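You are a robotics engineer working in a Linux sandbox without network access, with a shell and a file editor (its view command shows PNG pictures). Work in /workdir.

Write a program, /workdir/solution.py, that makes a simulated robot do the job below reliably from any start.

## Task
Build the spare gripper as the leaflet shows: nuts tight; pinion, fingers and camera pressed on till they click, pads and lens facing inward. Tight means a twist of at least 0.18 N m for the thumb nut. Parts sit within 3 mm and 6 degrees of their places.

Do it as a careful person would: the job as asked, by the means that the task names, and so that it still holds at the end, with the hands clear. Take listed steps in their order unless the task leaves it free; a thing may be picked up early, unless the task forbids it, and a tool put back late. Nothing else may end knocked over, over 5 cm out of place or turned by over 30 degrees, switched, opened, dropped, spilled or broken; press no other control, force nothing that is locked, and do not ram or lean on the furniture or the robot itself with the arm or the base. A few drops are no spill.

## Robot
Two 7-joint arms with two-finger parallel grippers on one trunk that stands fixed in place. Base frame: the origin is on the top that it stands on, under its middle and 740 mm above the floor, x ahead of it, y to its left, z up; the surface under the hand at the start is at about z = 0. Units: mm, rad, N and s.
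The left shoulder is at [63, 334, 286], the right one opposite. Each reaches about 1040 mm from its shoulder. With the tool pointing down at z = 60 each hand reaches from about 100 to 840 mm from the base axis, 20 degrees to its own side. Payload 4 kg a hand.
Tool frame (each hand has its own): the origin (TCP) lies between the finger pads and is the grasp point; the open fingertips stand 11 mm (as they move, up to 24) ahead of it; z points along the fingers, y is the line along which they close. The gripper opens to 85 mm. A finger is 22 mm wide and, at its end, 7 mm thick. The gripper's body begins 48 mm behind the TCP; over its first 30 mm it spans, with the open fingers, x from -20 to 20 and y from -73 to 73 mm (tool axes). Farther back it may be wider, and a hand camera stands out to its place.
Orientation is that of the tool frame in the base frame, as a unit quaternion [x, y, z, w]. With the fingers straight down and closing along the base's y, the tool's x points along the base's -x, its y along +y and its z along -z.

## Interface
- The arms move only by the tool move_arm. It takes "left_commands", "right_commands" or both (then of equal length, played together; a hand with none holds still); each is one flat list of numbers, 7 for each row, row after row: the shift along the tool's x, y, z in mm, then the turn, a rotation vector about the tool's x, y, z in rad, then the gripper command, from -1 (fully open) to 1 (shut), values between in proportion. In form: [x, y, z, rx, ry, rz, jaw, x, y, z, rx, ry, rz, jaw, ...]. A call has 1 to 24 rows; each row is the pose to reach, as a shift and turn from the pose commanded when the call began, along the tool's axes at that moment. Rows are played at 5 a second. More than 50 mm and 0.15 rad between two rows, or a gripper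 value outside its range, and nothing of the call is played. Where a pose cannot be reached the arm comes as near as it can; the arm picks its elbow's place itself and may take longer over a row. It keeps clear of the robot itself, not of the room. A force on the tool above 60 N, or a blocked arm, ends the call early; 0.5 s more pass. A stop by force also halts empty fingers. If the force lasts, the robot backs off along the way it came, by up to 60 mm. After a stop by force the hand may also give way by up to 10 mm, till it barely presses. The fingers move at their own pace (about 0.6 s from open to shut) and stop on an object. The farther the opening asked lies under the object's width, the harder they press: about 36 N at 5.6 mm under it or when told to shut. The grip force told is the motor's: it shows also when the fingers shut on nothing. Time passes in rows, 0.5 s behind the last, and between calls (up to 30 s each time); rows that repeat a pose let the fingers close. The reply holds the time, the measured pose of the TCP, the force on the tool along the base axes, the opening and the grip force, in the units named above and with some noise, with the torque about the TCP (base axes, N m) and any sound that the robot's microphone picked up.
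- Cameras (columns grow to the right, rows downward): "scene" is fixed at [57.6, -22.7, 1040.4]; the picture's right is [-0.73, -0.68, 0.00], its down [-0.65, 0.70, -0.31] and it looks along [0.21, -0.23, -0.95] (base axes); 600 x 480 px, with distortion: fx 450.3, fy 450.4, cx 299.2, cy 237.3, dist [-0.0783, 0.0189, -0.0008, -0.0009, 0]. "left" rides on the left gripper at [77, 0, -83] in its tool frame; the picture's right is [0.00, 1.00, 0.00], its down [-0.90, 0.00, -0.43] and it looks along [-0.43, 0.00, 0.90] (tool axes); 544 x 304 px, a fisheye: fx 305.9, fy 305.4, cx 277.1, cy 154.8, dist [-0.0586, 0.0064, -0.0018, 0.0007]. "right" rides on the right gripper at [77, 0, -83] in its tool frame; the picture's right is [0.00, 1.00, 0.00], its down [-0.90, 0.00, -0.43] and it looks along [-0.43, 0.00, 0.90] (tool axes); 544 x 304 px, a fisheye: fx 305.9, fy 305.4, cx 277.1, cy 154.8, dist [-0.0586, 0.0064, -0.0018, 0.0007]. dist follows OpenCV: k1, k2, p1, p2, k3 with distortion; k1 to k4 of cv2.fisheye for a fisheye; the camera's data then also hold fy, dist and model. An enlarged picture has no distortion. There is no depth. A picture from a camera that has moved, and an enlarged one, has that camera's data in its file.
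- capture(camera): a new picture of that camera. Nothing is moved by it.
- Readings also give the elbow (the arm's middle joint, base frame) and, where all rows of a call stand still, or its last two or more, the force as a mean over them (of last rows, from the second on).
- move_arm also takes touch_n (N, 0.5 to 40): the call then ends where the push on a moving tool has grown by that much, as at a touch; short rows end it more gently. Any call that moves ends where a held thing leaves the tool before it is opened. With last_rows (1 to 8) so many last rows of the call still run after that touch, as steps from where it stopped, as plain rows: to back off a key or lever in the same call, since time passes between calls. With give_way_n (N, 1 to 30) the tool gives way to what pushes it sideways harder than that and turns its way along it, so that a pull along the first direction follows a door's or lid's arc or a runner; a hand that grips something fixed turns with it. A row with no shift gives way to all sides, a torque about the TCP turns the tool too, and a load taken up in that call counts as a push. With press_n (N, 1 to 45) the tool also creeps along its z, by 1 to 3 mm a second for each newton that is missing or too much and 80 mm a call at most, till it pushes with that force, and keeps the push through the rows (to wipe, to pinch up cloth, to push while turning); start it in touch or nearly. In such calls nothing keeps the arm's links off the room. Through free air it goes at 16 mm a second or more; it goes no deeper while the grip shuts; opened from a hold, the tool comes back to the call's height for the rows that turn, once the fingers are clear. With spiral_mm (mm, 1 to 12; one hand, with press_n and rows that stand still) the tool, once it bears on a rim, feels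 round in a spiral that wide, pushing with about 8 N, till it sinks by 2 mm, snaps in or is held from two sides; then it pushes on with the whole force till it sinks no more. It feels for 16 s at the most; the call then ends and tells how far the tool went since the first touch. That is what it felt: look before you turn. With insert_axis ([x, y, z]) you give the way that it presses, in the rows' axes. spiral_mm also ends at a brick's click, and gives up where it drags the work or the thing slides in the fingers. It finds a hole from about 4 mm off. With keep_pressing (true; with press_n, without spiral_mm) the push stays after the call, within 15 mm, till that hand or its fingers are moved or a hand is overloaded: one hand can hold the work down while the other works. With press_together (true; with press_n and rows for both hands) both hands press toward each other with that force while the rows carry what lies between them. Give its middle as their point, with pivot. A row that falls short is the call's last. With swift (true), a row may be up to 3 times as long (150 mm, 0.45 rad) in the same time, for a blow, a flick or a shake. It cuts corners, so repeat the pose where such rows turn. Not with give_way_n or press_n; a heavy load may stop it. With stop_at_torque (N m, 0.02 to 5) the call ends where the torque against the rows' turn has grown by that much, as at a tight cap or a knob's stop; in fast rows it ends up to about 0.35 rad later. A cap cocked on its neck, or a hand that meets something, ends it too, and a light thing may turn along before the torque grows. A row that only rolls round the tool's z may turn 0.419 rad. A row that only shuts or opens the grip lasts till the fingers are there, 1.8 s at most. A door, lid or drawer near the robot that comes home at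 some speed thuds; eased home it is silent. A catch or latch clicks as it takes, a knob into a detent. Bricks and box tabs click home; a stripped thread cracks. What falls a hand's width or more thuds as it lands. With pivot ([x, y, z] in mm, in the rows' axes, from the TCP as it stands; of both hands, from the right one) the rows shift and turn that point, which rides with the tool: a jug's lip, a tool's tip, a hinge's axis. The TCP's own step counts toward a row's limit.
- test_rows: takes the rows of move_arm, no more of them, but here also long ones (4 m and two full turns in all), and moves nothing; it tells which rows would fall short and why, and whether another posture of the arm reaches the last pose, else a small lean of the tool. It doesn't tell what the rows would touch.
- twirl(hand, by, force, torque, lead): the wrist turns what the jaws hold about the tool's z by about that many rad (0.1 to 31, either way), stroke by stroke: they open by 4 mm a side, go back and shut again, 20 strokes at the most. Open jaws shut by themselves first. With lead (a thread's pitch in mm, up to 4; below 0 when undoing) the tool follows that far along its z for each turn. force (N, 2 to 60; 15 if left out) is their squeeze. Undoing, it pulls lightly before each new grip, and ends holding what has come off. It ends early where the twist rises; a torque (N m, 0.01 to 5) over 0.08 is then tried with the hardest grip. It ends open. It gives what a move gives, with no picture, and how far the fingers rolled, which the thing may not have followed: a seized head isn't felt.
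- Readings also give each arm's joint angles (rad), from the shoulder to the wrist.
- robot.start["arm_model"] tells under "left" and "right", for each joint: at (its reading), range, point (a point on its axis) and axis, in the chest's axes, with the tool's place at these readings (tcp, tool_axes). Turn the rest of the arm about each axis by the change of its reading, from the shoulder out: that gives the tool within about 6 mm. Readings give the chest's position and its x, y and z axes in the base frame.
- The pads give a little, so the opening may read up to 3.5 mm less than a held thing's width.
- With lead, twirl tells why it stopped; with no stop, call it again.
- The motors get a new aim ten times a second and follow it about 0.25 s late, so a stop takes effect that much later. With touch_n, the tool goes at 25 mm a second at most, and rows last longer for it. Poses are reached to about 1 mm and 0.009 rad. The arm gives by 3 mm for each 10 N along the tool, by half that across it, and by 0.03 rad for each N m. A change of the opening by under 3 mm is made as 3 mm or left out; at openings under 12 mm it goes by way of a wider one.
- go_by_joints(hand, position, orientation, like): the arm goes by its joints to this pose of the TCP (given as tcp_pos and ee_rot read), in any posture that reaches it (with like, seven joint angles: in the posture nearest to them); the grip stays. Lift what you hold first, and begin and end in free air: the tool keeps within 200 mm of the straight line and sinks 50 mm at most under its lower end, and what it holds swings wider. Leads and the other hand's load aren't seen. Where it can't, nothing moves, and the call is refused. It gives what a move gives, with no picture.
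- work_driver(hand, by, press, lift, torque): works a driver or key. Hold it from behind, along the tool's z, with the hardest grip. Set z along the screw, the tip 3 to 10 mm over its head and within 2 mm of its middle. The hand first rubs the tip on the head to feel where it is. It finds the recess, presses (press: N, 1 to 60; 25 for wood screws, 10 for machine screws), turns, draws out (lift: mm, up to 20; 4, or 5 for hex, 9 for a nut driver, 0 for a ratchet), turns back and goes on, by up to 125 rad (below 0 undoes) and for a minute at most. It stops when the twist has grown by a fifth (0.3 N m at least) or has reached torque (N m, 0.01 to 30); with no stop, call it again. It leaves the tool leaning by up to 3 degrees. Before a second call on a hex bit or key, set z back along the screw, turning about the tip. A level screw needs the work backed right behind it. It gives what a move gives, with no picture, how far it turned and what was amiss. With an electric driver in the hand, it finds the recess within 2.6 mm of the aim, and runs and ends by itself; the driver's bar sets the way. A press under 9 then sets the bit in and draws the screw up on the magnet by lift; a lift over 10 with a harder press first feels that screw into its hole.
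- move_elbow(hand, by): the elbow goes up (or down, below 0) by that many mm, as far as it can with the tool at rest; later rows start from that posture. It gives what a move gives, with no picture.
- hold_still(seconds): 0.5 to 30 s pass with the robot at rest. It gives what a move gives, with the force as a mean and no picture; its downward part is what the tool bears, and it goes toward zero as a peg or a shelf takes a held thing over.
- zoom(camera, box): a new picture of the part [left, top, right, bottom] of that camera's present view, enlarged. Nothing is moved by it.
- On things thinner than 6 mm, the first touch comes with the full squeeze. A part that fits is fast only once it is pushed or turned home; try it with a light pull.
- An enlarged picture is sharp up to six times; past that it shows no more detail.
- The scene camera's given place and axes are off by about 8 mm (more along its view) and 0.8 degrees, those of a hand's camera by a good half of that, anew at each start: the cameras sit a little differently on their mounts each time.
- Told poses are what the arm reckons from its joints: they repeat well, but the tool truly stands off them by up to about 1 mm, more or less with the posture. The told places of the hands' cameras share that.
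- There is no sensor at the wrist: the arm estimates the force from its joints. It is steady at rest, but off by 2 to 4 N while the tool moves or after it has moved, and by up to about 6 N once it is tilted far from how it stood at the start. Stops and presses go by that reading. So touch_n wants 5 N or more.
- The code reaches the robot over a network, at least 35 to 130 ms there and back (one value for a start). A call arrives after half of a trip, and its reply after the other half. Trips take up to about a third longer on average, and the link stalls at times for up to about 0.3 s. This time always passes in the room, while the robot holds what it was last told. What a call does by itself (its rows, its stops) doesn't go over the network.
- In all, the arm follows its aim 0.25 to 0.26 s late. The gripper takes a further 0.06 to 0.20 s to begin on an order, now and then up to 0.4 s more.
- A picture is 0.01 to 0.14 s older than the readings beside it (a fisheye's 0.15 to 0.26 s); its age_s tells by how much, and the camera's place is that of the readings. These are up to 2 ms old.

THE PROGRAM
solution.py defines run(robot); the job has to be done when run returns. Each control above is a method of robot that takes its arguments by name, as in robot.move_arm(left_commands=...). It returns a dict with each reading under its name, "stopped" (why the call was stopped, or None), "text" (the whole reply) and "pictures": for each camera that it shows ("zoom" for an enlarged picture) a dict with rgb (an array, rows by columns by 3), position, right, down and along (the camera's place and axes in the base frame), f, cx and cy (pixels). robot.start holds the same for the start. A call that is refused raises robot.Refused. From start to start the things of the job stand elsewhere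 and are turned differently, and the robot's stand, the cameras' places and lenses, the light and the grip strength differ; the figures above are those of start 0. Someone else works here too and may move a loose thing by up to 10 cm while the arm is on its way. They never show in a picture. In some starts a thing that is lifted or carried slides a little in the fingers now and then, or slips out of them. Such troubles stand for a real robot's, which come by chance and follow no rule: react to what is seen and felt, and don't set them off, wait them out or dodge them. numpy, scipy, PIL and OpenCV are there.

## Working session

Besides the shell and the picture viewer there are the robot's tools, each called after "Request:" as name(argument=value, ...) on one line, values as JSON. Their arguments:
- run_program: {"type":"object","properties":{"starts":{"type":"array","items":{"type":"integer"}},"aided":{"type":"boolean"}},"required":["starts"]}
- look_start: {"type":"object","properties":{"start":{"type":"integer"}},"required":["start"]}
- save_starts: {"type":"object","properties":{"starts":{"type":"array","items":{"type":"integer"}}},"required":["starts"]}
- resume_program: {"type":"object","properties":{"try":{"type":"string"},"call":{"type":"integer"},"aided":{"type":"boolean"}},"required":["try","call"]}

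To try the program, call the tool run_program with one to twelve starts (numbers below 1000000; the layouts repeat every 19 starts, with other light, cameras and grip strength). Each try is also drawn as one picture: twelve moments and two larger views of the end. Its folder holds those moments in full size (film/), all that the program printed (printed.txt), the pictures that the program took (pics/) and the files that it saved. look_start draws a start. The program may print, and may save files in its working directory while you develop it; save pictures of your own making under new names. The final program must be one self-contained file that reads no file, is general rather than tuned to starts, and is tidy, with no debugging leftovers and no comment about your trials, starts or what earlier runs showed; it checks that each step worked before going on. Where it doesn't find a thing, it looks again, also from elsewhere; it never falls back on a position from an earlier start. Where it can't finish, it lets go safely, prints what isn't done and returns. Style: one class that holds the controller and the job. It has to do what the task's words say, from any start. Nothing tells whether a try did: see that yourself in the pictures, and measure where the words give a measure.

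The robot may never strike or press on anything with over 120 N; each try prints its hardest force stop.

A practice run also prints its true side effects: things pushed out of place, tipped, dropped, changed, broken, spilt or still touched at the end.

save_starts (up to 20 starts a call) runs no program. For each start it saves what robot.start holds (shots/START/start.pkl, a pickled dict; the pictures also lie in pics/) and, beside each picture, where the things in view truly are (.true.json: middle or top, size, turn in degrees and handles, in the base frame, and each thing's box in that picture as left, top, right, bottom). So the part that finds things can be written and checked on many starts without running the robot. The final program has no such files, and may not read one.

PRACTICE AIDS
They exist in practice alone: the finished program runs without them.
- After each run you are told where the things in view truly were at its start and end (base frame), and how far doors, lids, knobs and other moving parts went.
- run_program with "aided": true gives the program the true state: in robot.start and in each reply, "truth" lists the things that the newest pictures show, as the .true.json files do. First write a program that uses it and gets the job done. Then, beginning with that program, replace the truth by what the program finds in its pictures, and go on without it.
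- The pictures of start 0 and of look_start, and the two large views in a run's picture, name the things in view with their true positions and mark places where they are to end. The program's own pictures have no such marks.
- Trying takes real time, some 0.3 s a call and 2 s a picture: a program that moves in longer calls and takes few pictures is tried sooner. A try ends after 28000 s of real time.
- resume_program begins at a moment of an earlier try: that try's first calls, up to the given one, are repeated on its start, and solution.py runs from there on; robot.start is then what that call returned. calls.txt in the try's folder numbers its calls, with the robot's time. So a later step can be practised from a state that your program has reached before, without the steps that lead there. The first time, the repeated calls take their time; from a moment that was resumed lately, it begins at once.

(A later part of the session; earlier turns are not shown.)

```bash
cd /workdir && for d in runs/046_* runs/052_*; do echo "== $d: $(tr '\n' '|' < $d/printed.txt | cut -c1-420)"; done; ls runs/052_start500014
```

```text
== runs/046_start166: first finger: the left arm did not come to its posture (stopped: stopped (left hand): the held thing left the tool; the commanded pose is now the measured one)|second finger: go_by_joints was refused: it found no way there; nothing moved|second finger: the left arm did not come to its posture (stopped: stopped (left hand): the held thing left the tool; the commanded pose is now the measured one)|second finger: the ri
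== runs/046_start167: The gripper is built.|
== runs/046_start168: second rack: the jaws did not close on the rack as planned|The gripper is built.|
== runs/046_start169: second finger: the finger is not where it was|The gripper is built.|
== runs/046_start170: The gripper is built.|
== runs/046_start171: The gripper is built.|
== runs/046_start172: motor: the motor did not come up with the hand|first finger: the left arm did not come to its posture (stopped: stopped (left hand): the held thing left the tool; the commanded pose is now the measured one)|The gripper is built.|
== runs/046_start173: first finger: the right arm did not come to its posture (stopped: stopped (right hand): the held thing left the tool; the commanded pose is now the measured one)|camera: the right arm did not come to its posture (stopped: stopped (right hand): the held thing left the tool; the commanded pose is now the measured one)|The gripper is built.|
== runs/046_start174: motor: the motor did not come up with the hand|first rack: the rack did not come up with the hand|The gripper is built.|
== runs/046_start175: second rack: the rack is not where it was|first nut: the right arm did not come to its posture (stopped: stopped (right hand): the held thing left the tool; the commanded pose is now the measured one)|The gripper is built.|
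== runs/046_start176: second finger: the right arm did not come to its posture (stopped: stopped (right hand): the held thing left the tool; the commanded pose is now the measured one)|The gripper is built.|
== runs/046_start177: The gripper is built.|
== runs/052_start264003: first nut: the nut is not where it was|first finger: the right arm did not come to its posture (stopped: stopped (right hand): the held thing left the tool; the commanded pose is now the measured one)|second finger: the right arm did not come to its posture (stopped: stopped (right hand): the held thing left the tool; the commanded pose is now the measured one)|The gripper is built.|
== runs/052_start500011: second rack: the jaws did not close on the rack as planned|second rack: the rack is not where it was|first finger: the right arm did not come to its posture (stopped: stopped (right hand): the held thing left the tool; the commanded pose is now the measured one)|The gripper is built.|
== runs/052_start500012: The gripper is built.|
== runs/052_start500013: The gripper is built.|
== runs/052_start500014: second finger: the right arm did not come to its posture (stopped: stopped (right hand): the held thing left the tool; the commanded pose is now the measured one)|second finger: no finger was found|second finger: no finger was found|second finger: no finger was found|second finger: no finger was found|second finger: no finger was found|second finger: no finger was found|second finger: no finger was found|second finge
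== runs/052_start500015: The gripper is built.|
== runs/052_start500016: pinion: the pinion did not come up with the hand|camera: the right arm did not come to its posture (stopped: stopped (right hand): the held thing left the tool; the commanded pose is now the measured one)|The gripper is built.|
== runs/052_start500017: first rack: the rack is not where it was|The gripper is built.|
== runs/052_start731245: motor: the motor did not come up with the hand|The gripper is built.|
== runs/052_start845120: motor: the motor is not where it was|The gripper is built.|
== runs/052_start90817: first nut: the jaws did not close on the nut as planned|The gripper is built.|
== runs/052_start999331: pinion: the pinion is not where it was|The gripper is built.|
calls.txt
film
film.png
pics
printed.txt
solution.py
```

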